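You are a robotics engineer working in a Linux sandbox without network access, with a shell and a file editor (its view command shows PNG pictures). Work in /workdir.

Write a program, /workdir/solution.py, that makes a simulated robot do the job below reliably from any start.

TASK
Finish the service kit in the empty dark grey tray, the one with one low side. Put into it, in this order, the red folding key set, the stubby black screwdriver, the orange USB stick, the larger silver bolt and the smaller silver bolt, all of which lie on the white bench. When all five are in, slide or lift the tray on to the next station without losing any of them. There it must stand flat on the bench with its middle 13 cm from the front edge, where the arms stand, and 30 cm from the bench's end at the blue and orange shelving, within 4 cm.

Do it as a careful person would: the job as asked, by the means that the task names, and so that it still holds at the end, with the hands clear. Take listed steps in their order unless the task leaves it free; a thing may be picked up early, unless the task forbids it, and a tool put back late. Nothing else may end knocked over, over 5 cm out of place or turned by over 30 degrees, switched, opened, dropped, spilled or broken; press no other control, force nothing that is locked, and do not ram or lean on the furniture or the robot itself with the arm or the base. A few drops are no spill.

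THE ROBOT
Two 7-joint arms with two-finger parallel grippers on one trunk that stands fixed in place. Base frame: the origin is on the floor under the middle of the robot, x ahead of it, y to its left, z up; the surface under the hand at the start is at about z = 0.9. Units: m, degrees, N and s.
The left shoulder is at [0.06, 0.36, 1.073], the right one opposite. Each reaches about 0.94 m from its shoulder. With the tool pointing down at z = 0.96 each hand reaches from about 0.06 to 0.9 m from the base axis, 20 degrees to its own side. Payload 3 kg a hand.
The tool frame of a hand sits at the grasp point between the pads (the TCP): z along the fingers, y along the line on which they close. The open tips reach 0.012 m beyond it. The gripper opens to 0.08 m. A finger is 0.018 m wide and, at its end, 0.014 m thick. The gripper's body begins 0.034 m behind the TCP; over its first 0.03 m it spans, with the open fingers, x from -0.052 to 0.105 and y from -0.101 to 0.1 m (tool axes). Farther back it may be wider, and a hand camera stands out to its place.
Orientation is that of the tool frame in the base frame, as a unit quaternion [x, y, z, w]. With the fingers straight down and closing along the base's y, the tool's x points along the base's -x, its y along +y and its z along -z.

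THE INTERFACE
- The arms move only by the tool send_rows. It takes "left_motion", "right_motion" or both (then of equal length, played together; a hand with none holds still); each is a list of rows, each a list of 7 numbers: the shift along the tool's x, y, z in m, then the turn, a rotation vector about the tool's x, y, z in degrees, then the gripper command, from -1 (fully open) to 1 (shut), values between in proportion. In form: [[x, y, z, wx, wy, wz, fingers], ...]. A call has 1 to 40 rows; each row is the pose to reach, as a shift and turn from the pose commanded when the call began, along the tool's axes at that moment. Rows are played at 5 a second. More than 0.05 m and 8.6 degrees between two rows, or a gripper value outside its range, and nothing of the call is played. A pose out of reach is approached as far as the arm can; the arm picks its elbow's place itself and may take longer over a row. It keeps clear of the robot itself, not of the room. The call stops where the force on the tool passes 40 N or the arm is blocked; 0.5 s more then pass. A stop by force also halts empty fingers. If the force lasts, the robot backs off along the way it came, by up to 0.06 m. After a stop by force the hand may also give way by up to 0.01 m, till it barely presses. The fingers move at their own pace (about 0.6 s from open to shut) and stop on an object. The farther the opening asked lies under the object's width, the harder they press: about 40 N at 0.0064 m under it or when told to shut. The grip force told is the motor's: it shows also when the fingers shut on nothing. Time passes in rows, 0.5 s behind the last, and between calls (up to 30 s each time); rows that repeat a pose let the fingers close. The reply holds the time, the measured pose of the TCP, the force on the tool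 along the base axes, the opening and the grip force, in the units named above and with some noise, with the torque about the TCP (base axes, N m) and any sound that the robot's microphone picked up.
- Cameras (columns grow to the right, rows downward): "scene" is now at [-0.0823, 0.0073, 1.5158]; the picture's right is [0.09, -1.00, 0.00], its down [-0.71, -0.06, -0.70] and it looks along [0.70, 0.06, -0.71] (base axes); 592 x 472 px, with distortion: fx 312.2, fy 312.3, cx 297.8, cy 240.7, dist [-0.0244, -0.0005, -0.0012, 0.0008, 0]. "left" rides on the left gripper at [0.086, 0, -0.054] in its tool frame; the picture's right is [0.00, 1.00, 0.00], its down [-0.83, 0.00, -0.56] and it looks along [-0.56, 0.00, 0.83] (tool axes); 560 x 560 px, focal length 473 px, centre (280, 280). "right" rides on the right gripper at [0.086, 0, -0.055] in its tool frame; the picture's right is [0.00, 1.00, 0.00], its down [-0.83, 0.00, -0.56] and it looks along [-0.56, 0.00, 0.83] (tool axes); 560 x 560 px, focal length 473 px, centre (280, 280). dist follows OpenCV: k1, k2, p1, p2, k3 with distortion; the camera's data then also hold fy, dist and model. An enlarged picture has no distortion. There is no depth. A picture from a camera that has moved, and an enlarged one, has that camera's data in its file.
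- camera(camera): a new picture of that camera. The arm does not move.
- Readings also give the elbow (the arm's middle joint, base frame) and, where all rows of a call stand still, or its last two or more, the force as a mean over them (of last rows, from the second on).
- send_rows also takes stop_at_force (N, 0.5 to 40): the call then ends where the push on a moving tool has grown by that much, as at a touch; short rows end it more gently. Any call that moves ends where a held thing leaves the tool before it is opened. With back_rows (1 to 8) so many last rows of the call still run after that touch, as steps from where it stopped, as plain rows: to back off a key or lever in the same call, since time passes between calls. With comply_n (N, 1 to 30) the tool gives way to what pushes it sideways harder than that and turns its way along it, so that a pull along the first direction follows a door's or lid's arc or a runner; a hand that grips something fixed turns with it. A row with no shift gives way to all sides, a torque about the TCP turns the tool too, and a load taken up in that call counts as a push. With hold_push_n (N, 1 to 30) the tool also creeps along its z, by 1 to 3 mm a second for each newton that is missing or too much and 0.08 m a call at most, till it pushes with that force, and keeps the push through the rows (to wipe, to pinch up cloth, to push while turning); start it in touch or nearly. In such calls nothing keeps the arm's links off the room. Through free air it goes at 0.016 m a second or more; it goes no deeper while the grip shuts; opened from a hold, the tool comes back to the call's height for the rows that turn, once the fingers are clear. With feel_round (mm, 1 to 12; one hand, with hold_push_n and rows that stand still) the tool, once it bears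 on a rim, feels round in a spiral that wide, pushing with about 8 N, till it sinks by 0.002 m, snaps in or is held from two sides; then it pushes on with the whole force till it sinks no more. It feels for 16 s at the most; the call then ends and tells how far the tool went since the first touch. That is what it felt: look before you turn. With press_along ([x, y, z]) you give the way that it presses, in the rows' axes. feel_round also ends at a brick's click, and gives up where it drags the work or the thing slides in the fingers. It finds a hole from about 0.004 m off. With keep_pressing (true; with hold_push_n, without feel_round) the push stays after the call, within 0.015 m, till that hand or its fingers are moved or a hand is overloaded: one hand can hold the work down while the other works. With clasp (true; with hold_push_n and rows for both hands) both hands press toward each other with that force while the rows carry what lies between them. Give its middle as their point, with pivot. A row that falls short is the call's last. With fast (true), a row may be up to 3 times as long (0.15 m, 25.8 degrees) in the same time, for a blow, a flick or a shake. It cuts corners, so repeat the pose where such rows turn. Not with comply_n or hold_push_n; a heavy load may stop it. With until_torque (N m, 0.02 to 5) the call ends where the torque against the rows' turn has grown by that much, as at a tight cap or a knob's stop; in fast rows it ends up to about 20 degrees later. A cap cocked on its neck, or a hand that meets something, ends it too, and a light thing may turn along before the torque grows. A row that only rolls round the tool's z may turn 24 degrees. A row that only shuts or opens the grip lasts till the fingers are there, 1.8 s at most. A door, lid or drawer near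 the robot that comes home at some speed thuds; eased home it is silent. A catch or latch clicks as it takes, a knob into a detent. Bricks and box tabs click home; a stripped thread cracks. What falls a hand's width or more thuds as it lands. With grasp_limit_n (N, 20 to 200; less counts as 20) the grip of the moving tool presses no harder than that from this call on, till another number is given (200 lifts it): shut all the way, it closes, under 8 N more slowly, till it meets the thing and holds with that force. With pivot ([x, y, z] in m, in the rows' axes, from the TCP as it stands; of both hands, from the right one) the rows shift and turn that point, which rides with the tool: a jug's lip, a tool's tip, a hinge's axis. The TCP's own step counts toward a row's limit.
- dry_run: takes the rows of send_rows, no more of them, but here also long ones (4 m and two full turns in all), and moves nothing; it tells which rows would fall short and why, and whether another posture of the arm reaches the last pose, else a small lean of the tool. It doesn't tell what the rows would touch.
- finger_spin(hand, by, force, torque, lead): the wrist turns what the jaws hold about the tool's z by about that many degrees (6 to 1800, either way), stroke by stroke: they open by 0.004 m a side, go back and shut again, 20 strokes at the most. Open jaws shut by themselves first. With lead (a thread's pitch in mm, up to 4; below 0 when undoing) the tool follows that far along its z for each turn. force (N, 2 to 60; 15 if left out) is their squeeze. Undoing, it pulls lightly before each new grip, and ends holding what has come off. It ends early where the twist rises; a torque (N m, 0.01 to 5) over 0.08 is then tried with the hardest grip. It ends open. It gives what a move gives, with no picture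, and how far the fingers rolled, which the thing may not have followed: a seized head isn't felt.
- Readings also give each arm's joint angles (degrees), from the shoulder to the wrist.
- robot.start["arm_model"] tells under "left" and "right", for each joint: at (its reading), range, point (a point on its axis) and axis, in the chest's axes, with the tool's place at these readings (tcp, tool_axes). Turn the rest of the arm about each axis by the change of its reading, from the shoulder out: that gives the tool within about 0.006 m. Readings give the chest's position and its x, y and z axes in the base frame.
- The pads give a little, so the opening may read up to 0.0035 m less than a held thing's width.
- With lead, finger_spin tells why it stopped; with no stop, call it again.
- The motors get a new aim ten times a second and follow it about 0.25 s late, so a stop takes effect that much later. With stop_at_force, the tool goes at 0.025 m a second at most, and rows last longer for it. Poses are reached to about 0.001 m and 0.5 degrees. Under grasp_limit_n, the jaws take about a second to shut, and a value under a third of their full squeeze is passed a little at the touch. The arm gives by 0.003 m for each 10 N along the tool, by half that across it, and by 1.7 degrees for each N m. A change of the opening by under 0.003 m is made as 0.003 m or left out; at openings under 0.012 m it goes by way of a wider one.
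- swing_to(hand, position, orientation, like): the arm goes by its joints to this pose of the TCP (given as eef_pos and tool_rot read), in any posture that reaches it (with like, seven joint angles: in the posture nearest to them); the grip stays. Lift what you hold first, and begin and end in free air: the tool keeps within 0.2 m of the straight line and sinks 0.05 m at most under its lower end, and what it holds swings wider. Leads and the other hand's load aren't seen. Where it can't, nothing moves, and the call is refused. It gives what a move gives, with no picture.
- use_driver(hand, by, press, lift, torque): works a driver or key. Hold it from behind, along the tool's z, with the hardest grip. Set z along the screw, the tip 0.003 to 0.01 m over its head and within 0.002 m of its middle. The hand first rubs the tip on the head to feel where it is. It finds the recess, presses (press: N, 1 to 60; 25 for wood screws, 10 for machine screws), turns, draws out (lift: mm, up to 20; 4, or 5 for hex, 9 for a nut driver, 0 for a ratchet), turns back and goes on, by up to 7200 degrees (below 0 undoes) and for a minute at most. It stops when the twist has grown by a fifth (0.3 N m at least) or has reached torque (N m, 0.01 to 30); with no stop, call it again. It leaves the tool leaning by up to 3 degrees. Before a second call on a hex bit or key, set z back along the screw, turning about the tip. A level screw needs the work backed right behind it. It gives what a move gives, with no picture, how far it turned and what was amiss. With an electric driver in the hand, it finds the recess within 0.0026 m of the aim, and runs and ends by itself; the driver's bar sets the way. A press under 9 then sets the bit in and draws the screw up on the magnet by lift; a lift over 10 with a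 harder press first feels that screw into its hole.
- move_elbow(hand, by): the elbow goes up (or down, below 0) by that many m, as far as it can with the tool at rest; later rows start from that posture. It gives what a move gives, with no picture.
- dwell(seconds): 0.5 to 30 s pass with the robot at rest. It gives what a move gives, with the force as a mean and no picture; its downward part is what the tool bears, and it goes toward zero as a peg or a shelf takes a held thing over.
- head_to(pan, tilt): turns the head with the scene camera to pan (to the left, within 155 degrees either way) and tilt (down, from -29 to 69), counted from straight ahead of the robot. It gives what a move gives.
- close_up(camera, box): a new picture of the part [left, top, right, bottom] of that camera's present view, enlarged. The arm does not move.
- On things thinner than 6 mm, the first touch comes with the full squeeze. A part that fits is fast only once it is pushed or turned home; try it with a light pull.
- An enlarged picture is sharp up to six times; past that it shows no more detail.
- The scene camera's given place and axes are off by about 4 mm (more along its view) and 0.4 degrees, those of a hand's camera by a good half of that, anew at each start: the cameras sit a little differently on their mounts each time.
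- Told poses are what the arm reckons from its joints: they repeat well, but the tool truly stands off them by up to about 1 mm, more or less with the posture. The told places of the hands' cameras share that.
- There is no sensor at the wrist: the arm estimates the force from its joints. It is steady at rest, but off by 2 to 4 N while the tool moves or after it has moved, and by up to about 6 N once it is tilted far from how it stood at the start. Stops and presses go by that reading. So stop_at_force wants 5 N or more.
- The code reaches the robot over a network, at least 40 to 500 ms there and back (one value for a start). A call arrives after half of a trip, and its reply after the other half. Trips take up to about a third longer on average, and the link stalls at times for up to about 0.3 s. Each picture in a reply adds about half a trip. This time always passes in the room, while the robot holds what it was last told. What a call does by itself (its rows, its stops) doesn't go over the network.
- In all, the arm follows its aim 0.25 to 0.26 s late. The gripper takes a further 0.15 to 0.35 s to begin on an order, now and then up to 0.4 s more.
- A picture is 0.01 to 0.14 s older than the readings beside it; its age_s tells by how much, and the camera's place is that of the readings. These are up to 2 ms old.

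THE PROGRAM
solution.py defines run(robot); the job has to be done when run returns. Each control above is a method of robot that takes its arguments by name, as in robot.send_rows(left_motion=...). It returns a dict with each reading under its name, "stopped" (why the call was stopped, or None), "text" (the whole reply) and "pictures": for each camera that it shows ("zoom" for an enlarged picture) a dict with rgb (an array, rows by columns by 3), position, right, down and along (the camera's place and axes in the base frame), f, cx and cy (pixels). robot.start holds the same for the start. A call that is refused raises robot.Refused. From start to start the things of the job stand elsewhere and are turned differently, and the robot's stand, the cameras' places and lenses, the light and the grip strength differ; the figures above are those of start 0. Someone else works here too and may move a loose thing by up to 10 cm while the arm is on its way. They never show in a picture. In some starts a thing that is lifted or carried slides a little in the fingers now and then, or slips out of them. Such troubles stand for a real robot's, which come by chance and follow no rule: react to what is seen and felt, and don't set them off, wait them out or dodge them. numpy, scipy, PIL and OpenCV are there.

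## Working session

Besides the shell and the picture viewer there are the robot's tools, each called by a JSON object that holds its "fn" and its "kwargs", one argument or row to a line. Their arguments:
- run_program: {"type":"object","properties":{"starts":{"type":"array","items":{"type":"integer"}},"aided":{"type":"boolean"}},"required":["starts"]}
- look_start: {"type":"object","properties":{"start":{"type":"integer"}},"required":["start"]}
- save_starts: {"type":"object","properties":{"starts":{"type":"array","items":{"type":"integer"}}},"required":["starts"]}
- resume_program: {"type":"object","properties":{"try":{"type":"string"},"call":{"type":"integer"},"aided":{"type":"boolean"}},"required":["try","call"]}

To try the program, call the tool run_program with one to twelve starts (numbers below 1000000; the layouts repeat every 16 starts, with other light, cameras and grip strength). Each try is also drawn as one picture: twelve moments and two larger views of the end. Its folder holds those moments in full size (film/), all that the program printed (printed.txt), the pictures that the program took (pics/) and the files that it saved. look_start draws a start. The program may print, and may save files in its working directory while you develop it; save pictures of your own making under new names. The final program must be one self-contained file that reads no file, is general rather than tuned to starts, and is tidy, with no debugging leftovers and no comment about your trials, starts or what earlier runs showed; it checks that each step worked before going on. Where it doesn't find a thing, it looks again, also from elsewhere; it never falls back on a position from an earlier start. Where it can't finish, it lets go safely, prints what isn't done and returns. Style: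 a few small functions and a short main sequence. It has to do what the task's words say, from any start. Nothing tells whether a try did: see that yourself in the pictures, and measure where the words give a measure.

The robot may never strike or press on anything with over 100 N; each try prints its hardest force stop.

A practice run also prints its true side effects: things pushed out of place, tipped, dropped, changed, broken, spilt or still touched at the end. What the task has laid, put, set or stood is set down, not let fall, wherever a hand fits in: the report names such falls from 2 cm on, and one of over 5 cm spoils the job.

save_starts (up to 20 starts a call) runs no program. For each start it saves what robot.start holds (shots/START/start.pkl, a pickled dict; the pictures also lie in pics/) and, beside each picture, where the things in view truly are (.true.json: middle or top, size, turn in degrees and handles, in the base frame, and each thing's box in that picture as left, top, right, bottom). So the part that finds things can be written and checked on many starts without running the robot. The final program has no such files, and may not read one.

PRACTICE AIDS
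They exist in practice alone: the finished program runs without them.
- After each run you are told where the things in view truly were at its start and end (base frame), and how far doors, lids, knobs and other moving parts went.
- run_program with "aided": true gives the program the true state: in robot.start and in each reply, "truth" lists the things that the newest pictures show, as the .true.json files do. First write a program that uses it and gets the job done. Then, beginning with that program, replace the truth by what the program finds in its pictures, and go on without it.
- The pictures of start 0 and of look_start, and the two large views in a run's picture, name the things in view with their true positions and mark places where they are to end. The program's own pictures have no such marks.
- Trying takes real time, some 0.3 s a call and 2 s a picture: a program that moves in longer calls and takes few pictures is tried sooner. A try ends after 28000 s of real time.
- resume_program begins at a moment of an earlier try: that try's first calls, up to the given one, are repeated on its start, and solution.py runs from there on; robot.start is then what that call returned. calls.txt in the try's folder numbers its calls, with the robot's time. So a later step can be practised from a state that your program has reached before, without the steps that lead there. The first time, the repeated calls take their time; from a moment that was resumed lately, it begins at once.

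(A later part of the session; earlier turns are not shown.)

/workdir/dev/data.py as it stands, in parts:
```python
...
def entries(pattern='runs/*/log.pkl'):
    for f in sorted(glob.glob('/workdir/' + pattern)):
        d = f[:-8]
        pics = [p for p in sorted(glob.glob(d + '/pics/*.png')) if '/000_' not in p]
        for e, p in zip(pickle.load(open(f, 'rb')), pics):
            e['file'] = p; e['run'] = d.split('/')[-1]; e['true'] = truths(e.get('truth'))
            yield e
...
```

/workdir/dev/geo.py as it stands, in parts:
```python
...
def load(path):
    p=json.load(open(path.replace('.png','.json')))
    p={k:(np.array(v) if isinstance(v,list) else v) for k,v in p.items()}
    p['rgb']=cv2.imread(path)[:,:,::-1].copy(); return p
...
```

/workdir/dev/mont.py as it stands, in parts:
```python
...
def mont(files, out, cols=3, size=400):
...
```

```bash
cd /workdir; cp dev/main.py solution.py; cat dev/chaos.py; cat dev/overlay.py; for s in 300 301 304 307; do echo == $s; ls runs/012_start$s runs/012_start$s/film | head -30 | tr '\n' ' '; echo; tail -25 runs/012_start$s/printed.txt | cut -c1-220; done
```

```text
# ---- DEV: staged drops near the tray's rim
_set_down = Job.set_down
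_DROPS = {}
def set_down(self, grasp, pose, floor, depth):
    thing = sys._getframe(1).f_locals['thing']; arm = grasp.arm
    rng = np.random.default_rng(int(abs(arm.position[0]) * 1e7))
    if floor and not _DROPS.get(thing.name) and rng.random() < CHANCE.get(thing.name, 0):
        _DROPS[thing.name] = 1
        way = np.linspace(pose[:2], arm.position[:2], 400)
        out = (abs(to_local(self.tray.pose, way)) - INNER).max(1)
        want = rng.uniform(-1, 1.3) * (thing.size * 0.5 + 8 * MM)
        i = abs(out - want).argmin(); s = 1 - i / 399
        yaw = arm.angles[0] + s * (arm.unwound(pose, (pose[2], 0, 0))[0] - arm.angles[0])
        if arm.rise(depth + CARRY, step=0.012) and arm.move(at_height(way[i], depth + CARRY), (yaw, 0, 0), step=0.025):
            _say('  STAGED', thing.name, 'out %.0f' % (out[i] / MM))
            arm.move(opening=arm.width + 10 * MM, rest=3); arm.move(opening=0, rest=3)
        return False
    return _set_down(self, grasp, pose, floor, depth)
Job.set_down = set_down
CHANCE = {'key set': 0.6, 'screwdriver': 0.6, 'USB stick': 0.7, 'larger bolt': 0.8, 'smaller bolt': 0.8}


# ---- DEV overlay (logging only)
import pickle, sys, time
NAMES = {'catch tray': 'tray', 'folding key set': 'key set', 'stubby screwdriver': 'screwdriver', 'usb stick': 'USB stick',
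         'large bolt': 'larger bolt', 'small bolt': 'smaller bolt'}
SHIFT = {'screwdriver': -0.0194, 'USB stick': -0.0065}
LOG, TRUE, NOW = [], {}, [0]
np.set_printoptions(suppress=True, linewidth=200)
def _p(pose): return 'None' if pose is None else '(%.0f %.0f %.0f)' % (pose[0] / MM, pose[1] / MM, wrap(pose[2]) / DEG)
def _say(*a): print('%5.0f' % NOW[0], *a)
def _truths(truth):
    for t in truth or []:
        if t['name'] in NAMES:
            n = NAMES[t['name']]; yaw = np.radians(t['yaw'] + 90 * (n == 'USB stick')); s = SHIFT.get(n, 0)
            new = (np.array([t['centre'][0] + s * np.cos(yaw), t['centre'][1] + s * np.sin(yaw), yaw]), t['foot_top_z'][0] - 0.9, t['tilt'])
            TRUE[n] = new
        if t['name'] == 'bench front strip':
            TRUE['bench'] = (np.array([t['top'][0] - 0.135, t['top'][1] + 0.85, 0]), 0, 0)
class _Robot:
    def __init__(s, robot): s.r, s.start, s.Refused, s.calls = robot, robot.start, robot.Refused, 0
    def send_rows(s, **k):
        reply = s.r.send_rows(**k); s.calls += 1; NOW[0] = reply['time']
        if reply['stopped']:
            name = 'left' if 'left_motion' in k else 'right'
            _say('  STOP', s.calls, sys._getframe(3).f_code.co_name, sys._getframe(4).f_code.co_name, 'slip' if 'left the tool' in reply['stopped'] else 'touch' if 'force on the tool changed' in reply['stopped'] else reply['stopped'][:90], np.round((np.array(reply[name + '_eef_pos']) - (0, 0, .9)) / MM), reply[name + '_grip_width'])
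        for line in reply['text'].split('\n'):
            if any(w in line for w in ('thud', 'sound', 'short', 'reach')) and not line.startswith('stopped'):
                _say('  TEXT', s.calls, line[:160])
        return reply
    def camera(s, camera):
        s.last = s.r.camera(camera=camera); s.calls += 1; _truths(s.last.get('truth')); return s.last
_look = Arm.look
def look(self):
    view = _look(self); reply = self.robot.last
    LOG.append(dict(tag=sys._getframe(2).f_code.co_name.replace('<listcomp>', 'survey'), arm=self.name, pic={k: v for k, v in reply['pictures'][self.name].items() if k != 'rgb'},
                    truth=reply.get('truth'), time=self.state['time'], pos=self.position, rot=self.state[self.name + '_tool_rot'], width=self.width, call=self.robot.calls))
    pickle.dump(LOG, open('log.pkl', 'wb'))
    return view
Arm.look = look
_move = Arm.move
def move(self, point=None, *a, **k):
    ok = _move(self, point, *a, **k)
    if ok and point is not None and k.get('rest', 1) and (length(self.position - point) > 5 * MM or (self.rotation.inv() * tool_rotation(*self.angles)).magnitude() > 2 * DEG):
        _say('  OFF', self.robot.calls, sys._getframe(1).f_code.co_name, np.round((self.position - point) / MM), np.round((self.measured_angles() - self.angles) / DEG))
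    return ok
Arm.move = move
_study = Job.study
def study(self, views, wanted):
    before = {t.name: t.pose for t in self.things}; t0 = time.process_time()
    _study(self, views, wanted); out = []
    for t in self.things:
        true = TRUE.get(t.name)
        err = '' if true is None or t.pose is None else ' e%.0f/%.0f' % (length(t.pose[:2] - true[0][:2]) / MM, wrap(t.pose[2] - true[0][2]) / DEG)
        big = true is not None and t.seen and length(t.pose[:2] - true[0][:2]) > 7 * MM
        moved = t.seen and t is not self.tray and not self.packed(t) and before[t.name] is not None and length(before[t.name][:2] - t.pose[:2]) > 10 * MM or t is self.tray and t.seen and before[t.name] is not None and length(before[t.name][:2] - t.pose[:2]) > 10 * MM
        if t in wanted or big or moved:
            out.append(('' if t.seen else 'UNSEEN ') + ('MOVED ' if moved else '') + t.name + ' ' + _p(t.pose) + err + (' WRONG true ' + _p(true[0]) if big else '')
                       + (' z%.0f tilt%.0f' % (true[1] / MM, true[2]) if true is not None and (true[1] > 4 * MM or true[2] > 12 and t.name not in ('USB stick', 'screwdriver')) else '') + (' IN' if self.packed(t) else ''))
    _say('look', self.arms[0].robot.calls, '%.1fs' % (time.process_time() - t0), '; '.join(out))
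    if len(views) > 1: _say('bench', _p(self.bench), _p(TRUE['bench'][0]) if 'bench' in TRUE else '')
Job.study = study
_plan_grasp = plan_grasp
def plan_grasp(job, thing, aim, tried):
    t0 = time.process_time(); g = _plan_grasp(job, thing, aim, tried)
    if thing.seen: _say('  grasp', thing.name, g.arm.name, g.key[1:], 'cost %.1f depth %.1f' % (g.cost / MM, g.depth / MM), 'yaw %.0f' % (wrap(g.angles[0]) / DEG), '%.1fs' % (time.process_time() - t0))
    return g
_plan_slot = plan_slot
def plan_slot(job, thing, grasp):
    t0 = time.process_time(); s = _plan_slot(job, thing, grasp)
    loc = None if s is None else compose(s, grasp.held)
    _say('  width %.1f z %.1f' % (grasp.arm.width / MM, grasp.arm.position[2] / MM), 'slot', None if s is None else _p([*to_local(job.tray.pose, loc[:2]), loc[2] - job.tray.pose[2]]), '%.1fs' % (time.process_time() - t0))
    return s
_release = Arm.release
def release(self):
    _say('  release', self.robot.calls, 'z %.1f width %.1f' % (self.position[2] / MM, self.width / MM)); _release(self)
Arm.release = release
_run = run
def run(robot):
    _truths(robot.start.get('truth'))
    try:
        _run(_Robot(robot))
    finally:
        if 'tray' in TRUE and 'bench' in TRUE:
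            tray = TRUE['tray'][0]
            print('tray off', np.round((tray[:2] - to_world(TRUE['bench'][0], STATION)) / MM), [(n, _p([*to_local(tray, v[0][:2]), v[0][2] - tray[2]]), round(v[1] / MM), round(v[2])) for n, v in TRUE.items() if n not in ('tray', 'bench')])
        print(' ' * 3000)
== 300
runs/012_start300: calls.txt film film.png log.pkl pics printed.txt solution.py  runs/012_start300/film: 00_0s.png 01_25s.png 02_51s.png 03_73s.png 04_97s.png 05_124s.png 06_150s.png 07_193s.png 08_245s.png 09_309s.png 10_365s.png 11_450s.png 
  273 look 121 0.3s larger bolt (471 -162 -54) e1/1
  273   grasp larger bolt left (0, 0, 0, 0, 0) cost 0.2 depth 13.5 yaw -54 0.0s
  282   width 13.4 z 13.3 slot (-5 -33 -90) 0.7s
  292   release 128 z 16.4 width 13.4
  298 look 133 1.0s tray (505 76 6) e2/0; larger bolt (503 41 -83) e2/-1 IN
  309 look 136 0.3s smaller bolt (458 179 60) e1/2
  309   grasp smaller bolt right (0, 0, 0, 0, 0) cost 0.2 depth 13.5 yaw 60 0.1s
  318   width 9.9 z 13.4 slot (-4 34 90) 0.8s
  323   STAGED smaller bolt out -11
  327   release 144 z 59.0 width 0.0
  332 look 148 0.8s tray (505 77 6) e2/0; UNSEEN smaller bolt (488 124 89) e5/172 z1 tilt95
  342 look 151 0.4s UNSEEN smaller bolt (488 124 89) e5/172 z1 tilt95
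  345 look 153 0.6s UNSEEN smaller bolt (488 124 89) e5/172 z1 tilt95
  365 look 164 7.4s tray (505 77 6) e1/0; key set (457 66 95) e1/-1 IN; screwdriver (552 63 96) e1/6 IN; USB stick (494 80 7) e1/0 IN; larger bolt (503 41 -79) e2/3 IN; UNSEEN smaller bolt (488 124 89) e5/172 z1 tilt95
  365 bench (421 629 0) (420 630 0)
  376 look 166 0.4s UNSEEN smaller bolt (488 124 89) e5/172 z1 tilt95
  397 look 177 7.2s MOVED tray (518 69 96) e15/90 WRONG true (506 78 6); UNSEEN key set (530 21 -174) e85/90 IN; screwdriver (552 61 96) e1/6 IN; USB stick (495 80 7) e0/0 IN; larger bolt (504 42 -81) e1/1 IN; UNSEEN sma
  397 bench (421 629 0) (420 630 0)
  411 look 180 0.5s UNSEEN smaller bolt (488 124 89) e5/172 z1 tilt95
  434 look 191 6.5s UNSEEN tray (518 69 96) e15/90; UNSEEN key set (530 21 -174) e85/90 IN; screwdriver (552 62 95) e1/5 IN; UNSEEN USB stick (495 80 7) e0/-0 IN; UNSEEN larger bolt (504 39 -81) e4/1 IN; UNSEEN smaller b
  434 bench (421 629 0) (420 630 0)
  447 look 194 0.4s UNSEEN smaller bolt (488 124 89) e5/172 z1 tilt95
Not done: the smaller bolt was lost. Not in the tray: smaller bolt. The tray may not be at the station.
tray off [ -44. -252.] [('key set', '(-49 -7 90)', 2, 0), ('screwdriver', '(45 -20 84)', -19, 135), ('USB stick', '(-11 3 1)', 2, 90), ('larger bolt', '(-6 -35 -88)', 2, 0), ('smaller bolt', '(-13 43 -89)', 1, 95)]
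                                                                                                                                                                                                                            
== 301
runs/012_start301: calls.txt film film.png log.pkl pics printed.txt solution.py  runs/012_start301/film: 00_0s.png 01_18s.png 02_57s.png 03_74s.png 04_94s.png 05_118s.png 06_144s.png 07_182s.png 08_214s.png 09_256s.png 10_327s.png 11_388s.png 
  245   grasp larger bolt left (0, 180, 0, 0, 0) cost 1.5 depth 13.5 yaw -102 0.1s
  253   width 12.1 z 13.9 slot (-7 32 90) 0.7s
  262   release 137 z 16.5 width 12.1
  267 look 142 0.6s tray (499 76 37) e1/-0; larger bolt (474 98 126) e1/3 z-5 tilt147 IN
  271 look 144 0.3s smaller bolt (568 400 118) e1/-6
  271   grasp smaller bolt left (0, 180, 0, 0, 0) cost 1.6 depth 13.5 yaw -62 0.1s
  279   width 9.7 z 13.5 slot (-3 -32 90) 0.7s
  284   STAGED smaller bolt out 4
  287   release 152 z 58.9 width 0.0
  292 look 156 0.7s tray (499 75 37) e2/0; smaller bolt (533 153 -46) e4/-172 z11 tilt0
  292   grasp smaller bolt left (2, 0, 0, 30, 0) cost 48.6 depth 16.0 yaw 44 0.3s
  297 look 158 0.4s UNSEEN smaller bolt (533 153 -46) e4/-172 z11 tilt0
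  299 look 160 0.6s UNSEEN smaller bolt (533 153 -46) e4/-172 z11 tilt0
  316 look 171 8.0s tray (499 77 37) e1/0; key set (460 50 -53) e4/-180 z2 tilt180 IN; screwdriver (518 120 -55) e1/-1 IN; USB stick (495 68 37) e2/-0 IN; larger bolt (474 98 126) e1/3 z-5 tilt147 IN; UNSEEN smaller bolt
  316 bench (421 631 -0) (420 630 0)
  327 look 173 0.4s UNSEEN smaller bolt (533 153 -46) e4/-172 z11 tilt0
  344 look 184 6.8s tray (498 77 36) e2/-1; UNSEEN key set (459 50 -54) e5/179 z2 tilt180 IN; screwdriver (518 120 -54) e1/0 IN; USB stick (494 67 37) e1/0 IN; larger bolt (474 97 125) e1/2 z-5 tilt147 IN; UNSEEN smaller
  344 bench (421 631 -0) (420 630 0)
  357 look 187 0.4s UNSEEN smaller bolt (533 153 -46) e4/-172 z11 tilt0
  374 look 198 6.3s UNSEEN tray (498 77 36) e2/-1; UNSEEN key set (459 50 -54) e5/179 z2 tilt180 IN; screwdriver (518 118 -56) e1/-2 IN; UNSEEN USB stick (494 67 37) e1/0 IN; UNSEEN larger bolt (475 97 123) e0/-0 z-5 til
  374 bench (421 631 -0) (420 630 0)
  387 look 201 0.4s UNSEEN smaller bolt (533 154 -44) e5/-170 z11 tilt0
Not done: the smaller bolt was not found. Not in the tray: smaller bolt. The tray may not be at the station.
tray off [ -50. -254.] [('key set', '(-48 -1 90)', 2, 180), ('screwdriver', '(41 23 -91)', 2, 0), ('USB stick', '(-11 -4 0)', 2, 90), ('larger bolt', '(-7 32 86)', -5, 147), ('smaller bolt', '(69 40 89)', 11, 0)]
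                                                                                                                                                                                                                            
== 304
runs/012_start304: calls.txt film film.png log.pkl pics printed.txt solution.py  runs/012_start304/film: 00_0s.png 01_17s.png 02_48s.png 03_66s.png 04_88s.png 05_108s.png 06_135s.png 07_162s.png 08_195s.png 09_231s.png 10_285s.png 11_319s.png 
  166 look 83 0.3s larger bolt (653 -123 -108) e1/-1
  166   grasp larger bolt right (0, 180, 0, 0, 0) cost 1.2 depth 13.5 yaw 72 0.0s
  175   width 13.8 z 13.1 slot (-3 -30 -90) 0.6s
  183   release 90 z 15.5 width 13.6
  189 look 95 0.8s tray (487 -20 -10) e3/0; larger bolt (477 -48 -99) e2/1 IN
  192 look 97 0.3s smaller bolt (561 248 98) e1/0
  192   grasp smaller bolt right (0, 0, 0, 0, 0) cost 1.1 depth 13.5 yaw 98 0.1s
  201   width 9.8 z 13.7 slot (-4 34 90) 0.7s
  206   STAGED smaller bolt out -11
  209   release 105 z 59.9 width 0.0
  214 look 109 0.9s tray (489 -21 -10) e1/-0; UNSEEN smaller bolt (493 29 81) e4/-179 z1 tilt95
  222 look 112 0.5s UNSEEN smaller bolt (493 29 81) e4/-179 z1 tilt95
  225 look 114 0.7s UNSEEN smaller bolt (493 29 81) e4/-179 z1 tilt95
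  243 look 125 7.9s tray (489 -20 -10) e0/0; key set (440 -13 78) e1/-1 IN; screwdriver (536 -9 -103) e0/-2 IN; USB stick (479 -16 -10) e1/0 IN; larger bolt (479 -48 -100) e0/-0 IN; UNSEEN smaller bolt (493 29 81) e4/-17
  243 bench (418 631 -0) (420 630 0)
  255 look 127 0.5s UNSEEN smaller bolt (493 29 81) e4/-179 z1 tilt95
  272 look 138 6.8s UNSEEN tray (488 -20 -10) e1/0; UNSEEN key set (439 -14 79) e1/-0 IN; screwdriver (536 -9 -102) e0/-1 IN; USB stick (478 -16 -10) e1/-0 IN; larger bolt (479 -49 -97) e1/3 IN; UNSEEN smaller bolt (493 
  272 bench (418 631 -0) (420 630 0)
  285 look 141 0.5s UNSEEN smaller bolt (493 29 81) e4/-179 z1 tilt95
  304 look 152 6.3s UNSEEN tray (488 -19 -10) e1/-0; UNSEEN key set (439 -13 79) e1/-0 IN; screwdriver (534 -8 -103) e2/-2 IN; UNSEEN USB stick (478 -16 -10) e0/-0 IN; UNSEEN larger bolt (478 -47 -99) e2/1 IN; UNSEEN sma
  304 bench (418 631 -0) (420 630 0)
  317 look 155 0.5s UNSEEN smaller bolt (493 29 81) e4/-179 z1 tilt95
Not done: the smaller bolt was lost. Not in the tray: smaller bolt. The tray may not be at the station.
tray off [ -61. -350.] [('key set', '(-49 -3 89)', 2, 0), ('screwdriver', '(44 19 -91)', 2, 0), ('USB stick', '(-12 2 0)', 2, 90), ('larger bolt', '(-5 -29 -90)', 2, 0), ('smaller bolt', '(-5 45 -90)', 1, 95)]
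                                                                                                                                                                                                                            
== 307
runs/012_start307: calls.txt film film.png log.pkl pics printed.txt solution.py  runs/012_start307/film: 00_0s.png 01_24s.png 02_58s.png 03_83s.png 04_108s.png 05_140s.png 06_189s.png 07_236s.png 08_298s.png 09_377s.png 10_470s.png 11_554s.png 
  386 look 186 0.4s larger bolt (410 -175 2) e2/7 z-5 tilt60
  386   grasp larger bolt right (0, 0, 0, 0, 0) cost 0.9 depth 13.5 yaw 2 0.1s
  395   width 13.8 z 13.7 slot (-4 30 -90) 0.6s
  405   release 193 z 16.4 width 13.8
  411 look 198 0.8s tray (444 -54 -179) e2/-1; USB stick (490 -34 67) e19/170 WRONG true (496 -16 -103) z17 tilt90 IN; larger bolt (449 -84 91) e1/4 z-2 tilt60 IN
  421 look 201 0.2s smaller bolt (462 383 118) e0/1
  421   grasp smaller bolt left (0, 180, 0, 0, 0) cost 1.5 depth 13.5 yaw -62 0.1s
  430   width 9.9 z 13.5 slot (-4 -34 -90) 0.7s
  436   STAGED smaller bolt out 11
  439   release 209 z 59.3 width 0.0
  445 look 213 0.8s tray (445 -53 -178) e2/0; USB stick (491 -26 82) e12/-175 WRONG true (496 -16 -103) z17 tilt90 IN; UNSEEN smaller bolt (450 17 94) e9/68 z-6 tilt154
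  450 look 215 0.5s UNSEEN smaller bolt (450 17 94) e9/68 z-6 tilt154
  453 look 217 0.7s USB stick (494 -31 90) e16/-167 WRONG true (496 -16 -103) z17 tilt90 IN; UNSEEN smaller bolt (450 17 94) e9/68 z-6 tilt154
  472 look 228 7.3s tray (442 -53 -178) e1/0; key set (495 -54 94) e0/-1 IN; screwdriver (397 -30 -96) e3/-6 IN; USB stick (490 -37 85) e22/-172 WRONG true (496 -16 -103) z17 tilt90 IN; larger bolt (449 -83 95) e1/8 z-2 
  472 bench (372 629 0) (370 630 0)
  484 look 230 0.5s UNSEEN smaller bolt (450 17 94) e9/68 z-6 tilt154
  504 look 241 7.2s UNSEEN tray (442 -53 -178) e1/0; key set (494 -54 94) e1/-1 IN; MOVED screwdriver (899 -304 66) e569/156 WRONG true (400 -32 -90); USB stick (493 -26 84) e10/-173 WRONG true (496 -16 -103) z17 tilt90 
  504 bench (372 629 0) (370 630 0)
  518 look 244 0.5s UNSEEN smaller bolt (450 17 94) e9/68 z-6 tilt154
  538 look 255 6.9s UNSEEN tray (442 -53 -178) e1/0; key set (495 -54 94) e0/-1 IN; screwdriver (900 -297 59) e566/149 WRONG true (400 -32 -90); USB stick (489 -31 92) e17/-165 WRONG true (496 -16 -103) z17 tilt90 IN; UN
  538 bench (372 629 0) (370 630 0)
  552 look 258 0.4s UNSEEN smaller bolt (450 17 94) e9/68 z-6 tilt154
Not done: the smaller bolt was lost. Not in the tray: screwdriver, smaller bolt. The tray may not be at the station.
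tray off [ -57. -383.] [('key set', '(-52 3 -87)', 2, 0), ('screwdriver', '(42 -23 88)', -10, 78), ('USB stick', '(-55 -35 75)', 17, 90), ('larger bolt', '(-6 30 -95)', -2, 60), ('smaller bolt', '(-0 -68 -156)', -6, 154)
                                                                                                                                                                                                                            
```

View /workdir/runs/012_start307/film.png

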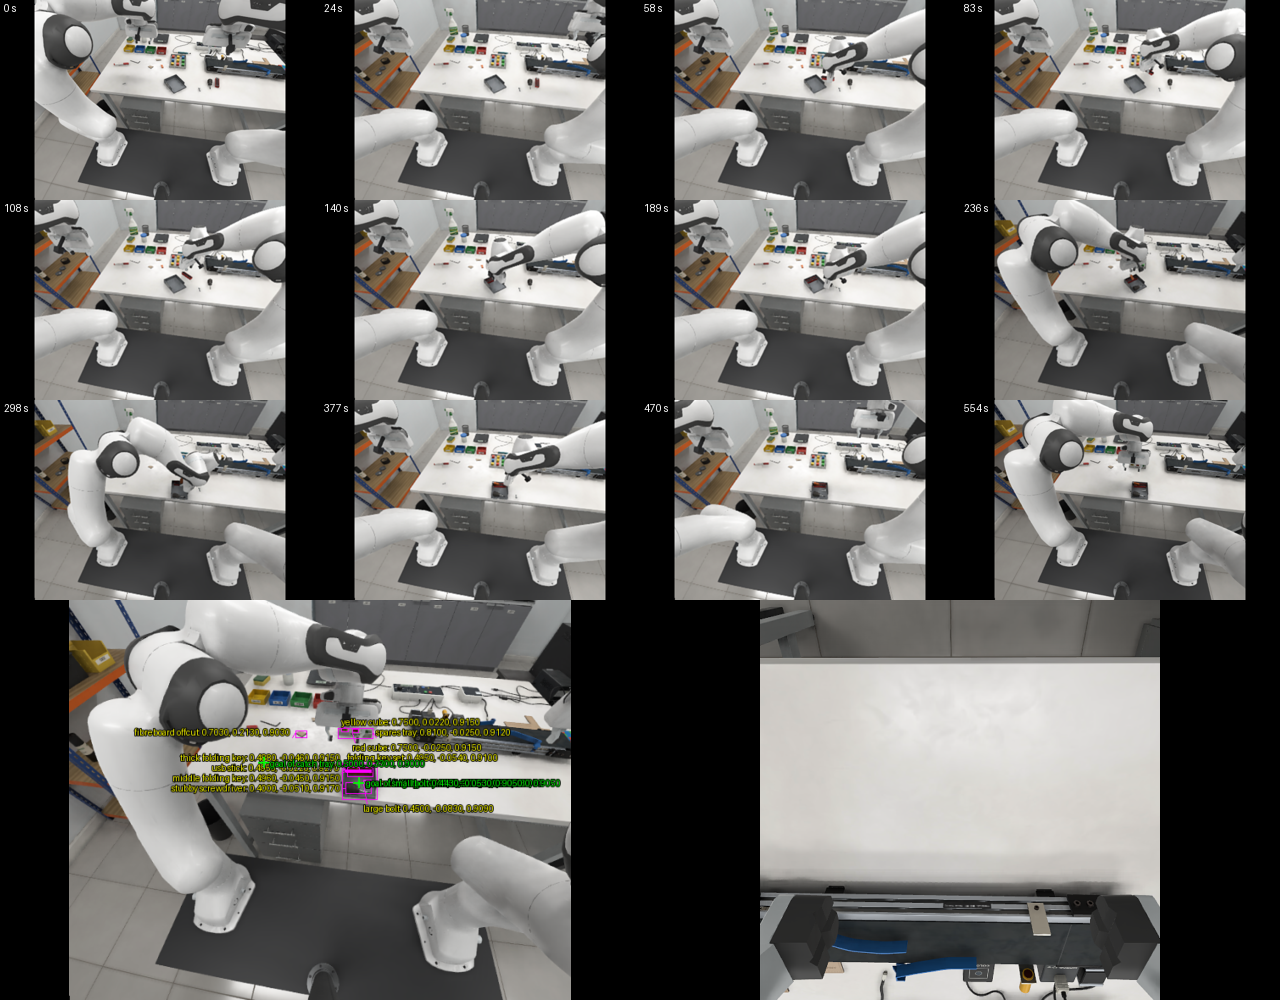

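```bash
cd /workdir; cat dev/mont.py; ls runs/012_start300/pics | tail -30 | tr '\n' ' '; echo; ls runs/012_start301/pics | tail -40| tr '\n' ' '; echo; cat runs/012_start307/printed.txt | cut -c1-200 | head -90
```

```text
#!/usr/bin/env python3
import sys
from PIL import Image, ImageDraw
def mont(files, out, cols=3, size=400):
    rows=(len(files)+cols-1)//cols
    im=Image.new('RGB',(cols*size,rows*size))
    for i,f in enumerate(files):
        t=Image.open(f).convert('RGB') if isinstance(f,str) else Image.fromarray(f)
        s=size/max(t.size); t=t.resize((int(t.size[0]*s),int(t.size[1]*s)),Image.LANCZOS)
        if isinstance(f,str): ImageDraw.Draw(t).text((2,2),'/'.join(f.split('/')[-3::2]),fill=(255,0,255))
        im.paste(t,((i%cols)*size,(i//cols)*size))
    im.save(out)
if __name__=='__main__':
    mont(sys.argv[4:],sys.argv[1],int(sys.argv[2]),int(sys.argv[3]))
198_right.json 198_right.png 201_right.json 201_right.png 203_left.json 203_left.png 205_left.json 205_left.png 207_left.json 207_left.png 211_right.json 211_right.png 213_right.json 213_right.png 215_right.json 215_right.png 219_left.json 219_left.png 221_left.json 221_left.png 223_left.json 223_left.png 225_left.json 225_left.png 228_right.json 228_right.png 231_right.json 231_right.png 234_left.json 234_left.png 
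190_left.json 190_left.png 192_left.json 192_left.png 195_left.json 195_left.png 197_left.json 197_left.png 200_right.json 200_right.png 202_right.json 202_right.png 204_right.json 204_right.png 207_left.json 207_left.png 209_left.json 209_left.png 211_left.json 211_left.png 214_right.json 214_right.png 216_right.json 216_right.png 218_right.json 218_right.png 222_left.json 222_left.png 224_left.json 224_left.png 226_left.json 226_left.png 228_left.json 228_left.png 231_right.json 231_right.png 234_right.json 234_right.png 237_left.json 237_left.png 
   24 look 14 9.9s tray (505 -16 -141) e2/-0; key set (569 -346 -9) e1/-0; screwdriver (557 -286 176) e1/-2; USB stick (721 113 19) e1/-1; larger bolt (478 -205 -165) e1/4; smaller bolt (463 382 118) 
   24 bench (372 629 0) (370 630 0)
   39 look 16 0.7s tray (506 -16 -141) e1/-0
   43 look 18 0.3s key set (570 -346 -9) e1/-0
   43   grasp key set right (0, 0, 0, 0, 0) cost 2.8 depth 15.0 yaw -9 0.1s
   52   width 27.8 z 15.1 slot (-19 3 -90) 0.2s
   58   STAGED key set out 37
   61   release 26 z 61.1 width 0.0
   66 look 30 0.7s tray (507 -16 -141) e0/-0; key set (537 -106 -129) e1/178
   66   grasp key set right (2, 180, 0, 0, 0) cost 7.9 depth 15.0 yaw 51 0.1s
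   70 look 32 0.2s key set (537 -105 52) e1/-1
   70   grasp key set right (1, 0, 0, 10, 0) cost 14.7 depth 15.0 yaw 52 0.2s
   77   STOP 35 lower pick touch [ 529. -116.   24.] 0.0394
   80   width 27.2 z 25.3 slot None 0.0s
   88   STOP 40 lower set_down touch [ 612. -120.   25.] 0.0272
   88   release 40 z 25.3 width 27.2
   94 look 45 0.6s tray (506 -15 -141) e1/-0; UNSEEN key set (621 -109 48) e0/-0
   98 look 47 0.3s key set (621 -109 48) e0/-0
   98   grasp key set right (0, 0, 0, 0, 0) cost 0.9 depth 15.0 yaw 48 0.1s
  105 look 51 0.3s key set (621 -110 48) e1/-0
  105   grasp key set right (0, 0, 0, 0, 0) cost 0.6 depth 15.0 yaw 48 0.0s
  115   width 27.8 z 14.9 slot (-19 3 -90) 0.2s
  124   release 58 z 18.3 width 27.8
  130 look 63 0.7s tray (507 -16 -141) e1/-0; key set (523 -4 129) e1/0 IN
  143 look 70 0.8s tray (508 -15 -141) e1/-0; key set (547 14 129) e1/0 IN
  149 look 72 0.3s screwdriver (558 -287 177) e1/-1
  149   grasp screwdriver right (0, 180, 0, 0, 0) cost 0.6 depth 22.0 yaw -3 0.0s
  159   width 34.9 z 22.3 slot (44 -20 90) 0.2s
  164   STAGED screwdriver out 7
  167   release 80 z 68.0 width 0.0
  172 look 84 0.8s tray (508 -16 -141) e1/-0; UNSEEN screwdriver (492 -114 -94) e26/10
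  177 look 86 0.3s MOVED screwdriver (514 -125 -111) e2/-7
  177   grasp screwdriver right (1, 180, 0, 0, 0) cost 3.8 depth 22.0 yaw 69 0.0s
  181 look 88 0.3s screwdriver (515 -125 -110) e1/-6
  181   grasp screwdriver right (1, 180, 0, 0, 0) cost 3.5 depth 22.0 yaw 70 0.0s
  190   width 31.4 z 23.3 slot (44 -20 90) 0.2s
  199   STOP 95 lower set_down touch [458. -25.  26.] 0.0314
  199   release 95 z 25.6 width 31.4
  205 look 100 0.8s tray (512 -17 -140) e1/-1; screwdriver (459 -28 -50) e2/-5 IN
  216 look 103 0.2s USB stick (721 113 19) e1/-1
  216   grasp USB stick left (0, 0, 0, 0, 0) cost 1.0 depth 13.5 yaw 19 0.1s
  225   width 17.3 z 13.2 slot (4 0 -180) 0.5s
  230   STAGED USB stick out -5
  233   release 111 z 57.4 width 0.0
  238 look 115 0.7s tray (511 -17 -139) e1/-0; USB stick (562 16 39) e7/-1 z16 tilt119
  238   grasp USB stick left (3, 180, 0, 0, 15) cost 62.4 depth 17.5 yaw -51 0.5s
  243 look 117 0.3s USB stick (558 13 38) e2/-2 z16 tilt119
  243   grasp USB stick left (3, 180, 0, 0, 15) cost 65.8 depth 17.5 yaw -52 0.5s
  251   STOP 120 lower pick touch [565.  17.  24.] 0.0659
  254   width 25.0 z 27.9 slot None 0.0s
  262   STOP 125 lower set_down touch [632. 100.  35.] 0.0163
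  262   release 125 z 34.7 width 16.3
  268 look 130 0.4s MOVED tray (578 56 47) e2/179; UNSEEN USB stick (626 94 48) e2/-0 z16 tilt131
  272 look 132 0.2s MOVED screwdriver (636 80 134) e111/173 WRONG true (530 45 -39); MOVED USB stick (636 98 41) e10/-7 WRONG true (627 96 48) z16 tilt131
  272   grasp USB stick left (1, 180, 15, 30, 0) cost 93.4 depth 17.5 yaw -124 0.4s
  278 look 134 0.3s MOVED tray (587 66 50) e12/-178 WRONG true (579 57 -132); screwdriver (640 78 137) e115/176 WRONG true (530 45 -39) IN; USB stick (628 98 47) e3/-1 z16 tilt131
  278   grasp USB stick left (3, 180, -15, 30, -15) cost 107.5 depth 17.5 yaw -58 0.4s
  287   STOP 137 lower pick touch [632. 100.  27.] 0.0698
  290   width 33.0 z 29.7 slot None 0.0s
  298   STOP 142 lower set_down touch [492. -60.  50.] 0.0307
  298   release 142 z 49.7 width 30.7
  303 look 146 0.4s UNSEEN tray (587 66 50) e187/-132; MOVED USB stick (486 -36 77) e23/-179 WRONG true (497 -16 -104) z17 tilt90
  308 look 148 0.3s UNSEEN tray (587 66 50) e187/-132; USB stick (489 -34 83) e20/-173 WRONG true (497 -16 -104) z17 tilt90
  327 look 159 7.7s MOVED tray (442 -53 -178) e1/-0; key set (495 -54 93) e0/-2 IN; screwdriver (397 -30 -95) e3/-5 IN; MOVED USB stick (499 -26 78) e11/-178 WRONG true (497 -16 -104) z17 tilt90; larg
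  327 bench (372 629 0) (370 630 0)
  339 look 161 0.7s tray (444 -53 -178) e1/0; UNSEEN USB stick (499 -26 78) e11/-178 z17 tilt90 IN
  348 look 164 0.2s UNSEEN USB stick (499 -26 78) e11/-178 z17 tilt90 IN
  351 look 166 0.3s USB stick (490 -28 70) e14/174 WRONG true (497 -16 -104) z17 tilt90 IN
  354 look 168 0.2s USB stick (495 -30 79) e14/-177 WRONG true (497 -16 -104) z17 tilt90 IN
  357 look 170 0.3s larger bolt (479 -206 -176) e2/-7
  357   grasp larger bolt right (0, 180, 0, 0, 0) cost 0.7 depth 13.5 yaw 4 0.0s
  366   width 13.8 z 13.9 slot (-4 32 90) 0.6s
  371   STAGED larger bolt out 12
  374   release 178 z 59.4 width 0.0
  379 look 182 0.9s tray (443 -53 -178) e0/-0; USB stick (499 -36 82) e20/-175 WRONG true (496 -16 -103) z17 tilt90 IN; UNSEEN larger bolt (458 -127 -117) e69/-112 z-5 tilt60
  384 look 184 0.4s USB stick (497 -34 80) e18/-177 WRONG true (496 -16 -103) z17 tilt90 IN; MOVED larger bolt (410 -174 1) e2/6 z-5 tilt60
  384   grasp larger bolt right (0, 0, 0, 0, 0) cost 1.0 depth 13.5 yaw 1 0.1s
  386 look 186 0.4s larger bolt (410 -175 2) e2/7 z-5 tilt60
  386   grasp larger bolt right (0, 0, 0, 0, 0) cost 0.9 depth 13.5 yaw 2 0.1s
  395   width 13.8 z 13.7 slot (-4 30 -90) 0.6s
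  405   release 193 z 16.4 width 13.8
  411 look 198 0.8s tray (444 -54 -179) e2/-1; USB stick (490 -34 67) e19/170 WRONG true (496 -16 -103) z17 tilt90 IN; larger bolt (449 -84 91) e1/4 z-2 tilt60 IN
  421 look 201 0.2s smaller bolt (462 383 118) e0/1
  421   grasp smaller bolt left (0, 180, 0, 0, 0) cost 1.5 depth 13.5 yaw -62 0.1s
  430   width 9.9 z 13.5 slot (-4 -34 -90) 0.7s
  436   STAGED smaller bolt out 11
  439   release 209 z 59.3 width 0.0
  445 look 213 0.8s tray (445 -53 -178) e2/0; USB stick (491 -26 82) e12/-175 WRONG true (496 -16 -103) z17 tilt90 IN; UNSEEN smaller bolt (450 17 94) e9/68 z-6 tilt154
  450 look 215 0.5s UNSEEN smaller bolt (450 17 94) e9/68 z-6 tilt154
  453 look 217 0.7s USB stick (494 -31 90) e16/-167 WRONG true (496 -16 -103) z17 tilt90 IN; UNSEEN smaller bolt (450 17 94) e9/68 z-6 tilt154
```

```bash
cd /workdir; python3 - <<'E'
import pickle,glob,os
for s in (300,301,304,307):
    L=pickle.load(open(f'runs/012_start{s}/log.pkl','rb'))
    files=sorted(f for f in glob.glob(f'runs/012_start{s}/pics/*.png'))
    print(s,len(L),len(files),files[:5])
    print([(l['call'],l['tag']) for l in L][-45:])
E
cat dev/data.py | head -60
```

```text
300 46 49 ['runs/012_start300/pics/000_left.png', 'runs/012_start300/pics/000_right.png', 'runs/012_start300/pics/000_scene.png', 'runs/012_start300/pics/004_left.png', 'runs/012_start300/pics/006_left.png']
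[(5, 'survey'), (7, 'survey'), (10, 'survey'), (12, 'survey'), (14, 'survey'), (16, 'find'), (19, 'find'), (29, 'find'), (31, 'find'), (33, 'find'), (45, 'find'), (52, 'find'), (54, 'find'), (66, 'find'), (68, 'find'), (80, 'find'), (83, 'find'), (95, 'find'), (97, 'find'), (106, 'find'), (119, 'find'), (121, 'find'), (133, 'find'), (136, 'find'), (148, 'find'), (151, 'find'), (153, 'find'), (155, 'survey'), (157, 'survey'), (160, 'survey'), (162, 'survey'), (164, 'survey'), (166, 'find'), (168, 'survey'), (170, 'survey'), (173, 'survey'), (175, 'survey'), (177, 'survey'), (180, 'find'), (182, 'survey'), (184, 'survey'), (186, 'survey'), (189, 'survey'), (191, 'survey'), (194, 'find')]
301 48 51 ['runs/012_start301/pics/000_left.png', 'runs/012_start301/pics/000_right.png', 'runs/012_start301/pics/000_scene.png', 'runs/012_start301/pics/004_left.png', 'runs/012_start301/pics/006_left.png']
[(10, 'survey'), (12, 'survey'), (14, 'survey'), (16, 'find'), (19, 'find'), (31, 'find'), (33, 'find'), (35, 'find'), (47, 'find'), (54, 'find'), (56, 'find'), (68, 'find'), (70, 'find'), (73, 'find'), (86, 'find'), (88, 'find'), (100, 'find'), (102, 'find'), (114, 'find'), (116, 'find'), (128, 'find'), (130, 'find'), (142, 'find'), (144, 'find'), (156, 'find'), (158, 'find'), (160, 'find'), (162, 'survey'), (164, 'survey'), (167, 'survey'), (169, 'survey'), (171, 'survey'), (173, 'find'), (175, 'survey'), (177, 'survey'), (180, 'survey'), (182, 'survey'), (184, 'survey'), (187, 'find'), (189, 'survey'), (191, 'survey'), (193, 'survey'), (196, 'survey'), (198, 'survey'), (201, 'find')]
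304 40 43 ['runs/012_start304/pics/000_left.png', 'runs/012_start304/pics/000_right.png', 'runs/012_start304/pics/000_scene.png', 'runs/012_start304/pics/004_left.png', 'runs/012_start304/pics/006_left.png']
[(3, 'survey'), (5, 'survey'), (7, 'survey'), (10, 'survey'), (12, 'survey'), (14, 'survey'), (16, 'find'), (18, 'find'), (30, 'find'), (37, 'find'), (39, 'find'), (51, 'find'), (54, 'find'), (66, 'find'), (68, 'find'), (80, 'find'), (83, 'find'), (95, 'find'), (97, 'find'), (109, 'find'), (112, 'find'), (114, 'find'), (116, 'survey'), (118, 'survey'), (121, 'survey'), (123, 'survey'), (125, 'survey'), (127, 'find'), (129, 'survey'), (131, 'survey'), (134, 'survey'), (136, 'survey'), (138, 'survey'), (141, 'find'), (143, 'survey'), (145, 'survey'), (147, 'survey'), (150, 'survey'), (152, 'survey'), (155, 'find')]
307 64 67 ['runs/012_start307/pics/000_left.png', 'runs/012_start307/pics/000_right.png', 'runs/012_start307/pics/000_scene.png', 'runs/012_start307/pics/004_left.png', 'runs/012_start307/pics/006_left.png']
[(100, 'find'), (103, 'find'), (115, 'find'), (117, 'find'), (130, 'find'), (132, 'find'), (134, 'find'), (146, 'find'), (148, 'find'), (150, 'survey'), (152, 'survey'), (155, 'survey'), (157, 'survey'), (159, 'survey'), (161, 'find'), (164, 'find'), (166, 'find'), (168, 'find'), (170, 'find'), (182, 'find'), (184, 'find'), (186, 'find'), (198, 'find'), (201, 'find'), (213, 'find'), (215, 'find'), (217, 'find'), (219, 'survey'), (221, 'survey'), (224, 'survey'), (226, 'survey'), (228, 'survey'), (230, 'find'), (232, 'survey'), (234, 'survey'), (237, 'survey'), (239, 'survey'), (241, 'survey'), (244, 'find'), (246, 'survey'), (248, 'survey'), (250, 'survey'), (253, 'survey'), (255, 'survey'), (258, 'find')]
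import glob, pickle, numpy as np, cv2
NAMES = {'catch tray': 'tray', 'folding key set': 'key set', 'stubby screwdriver': 'screwdriver', 'usb stick': 'USB stick',
         'large bolt': 'larger bolt', 'small bolt': 'smaller bolt'}
SHIFT = {'screwdriver': -0.0194, 'USB stick': -0.0065}
def truths(truth):
    out = {}
    for t in truth or []:
        if t['name'] in NAMES:
            n = NAMES[t['name']]; yaw = np.radians(t['yaw'] + 90 * (n == 'USB stick')); s = SHIFT.get(n, 0)
            out[n] = (np.array([t['centre'][0] + s * np.cos(yaw), t['centre'][1] + s * np.sin(yaw), yaw]), t['foot_top_z'][0] - 0.9, t['tilt'])
        if t['name'] == 'bench front strip':
            out['bench'] = (np.array([t['top'][0] - 0.135, t['top'][1] + 0.85, 0]), 0, 0)
    return out
def entries(pattern='runs/*/log.pkl'):
    for f in sorted(glob.glob('/workdir/' + pattern)):
        d = f[:-8]
        pics = [p for p in sorted(glob.glob(d + '/pics/*.png')) if '/000_' not in p]
        for e, p in zip(pickle.load(open(f, 'rb')), pics):
            e['file'] = p; e['run'] = d.split('/')[-1]; e['true'] = truths(e.get('truth'))
            yield e
def picture(e):
    return dict(e['pic'], rgb=cv2.imread(e['file'])[:, :, ::-1].copy())
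class FakeRobot:
    """Replays logged looks through main.Arm.look."""
    def __init__(self):
        self.start = pickle.load(open('/workdir/shots/0/start.pkl', 'rb'))
    def camera(self, camera):
        return {'pictures': {camera: picture(self.e)}}
    def view(self, job, e):
        self.e = e; arm = job.left if e['arm'] == 'left' else job.right
        arm.state = {f"{e['arm']}_eef_pos": e['pos'] + (0, 0, .9), f"{e['arm']}_tool_rot": e['rot'], f"{e['arm']}_grip_width": e['width']}
        return arm.look()
```

```bash
cd /workdir/dev; cat > pick.py <<'E'
import sys; sys.path.insert(0,'/workdir/dev')
from data import *; from mont import mont
def files(spec):
    out=[]
    for s in spec:
        run,calls=s.split(':'); E={e['call']:e for e in entries(f'runs/{run}/log.pkl')}
        out+=[E[int(c)]['file'] for c in calls.split(',')]
    return out
if __name__=='__main__':
    mont(files(sys.argv[4:]),sys.argv[1],int(sys.argv[2]),int(sys.argv[3]))
E
python3 pick.py /tmp/m.png 3 450 012_start300:148,151 012_start304:109 012_start301:156,158 012_start307:115,117,213,215
```

```text
(no output)
```

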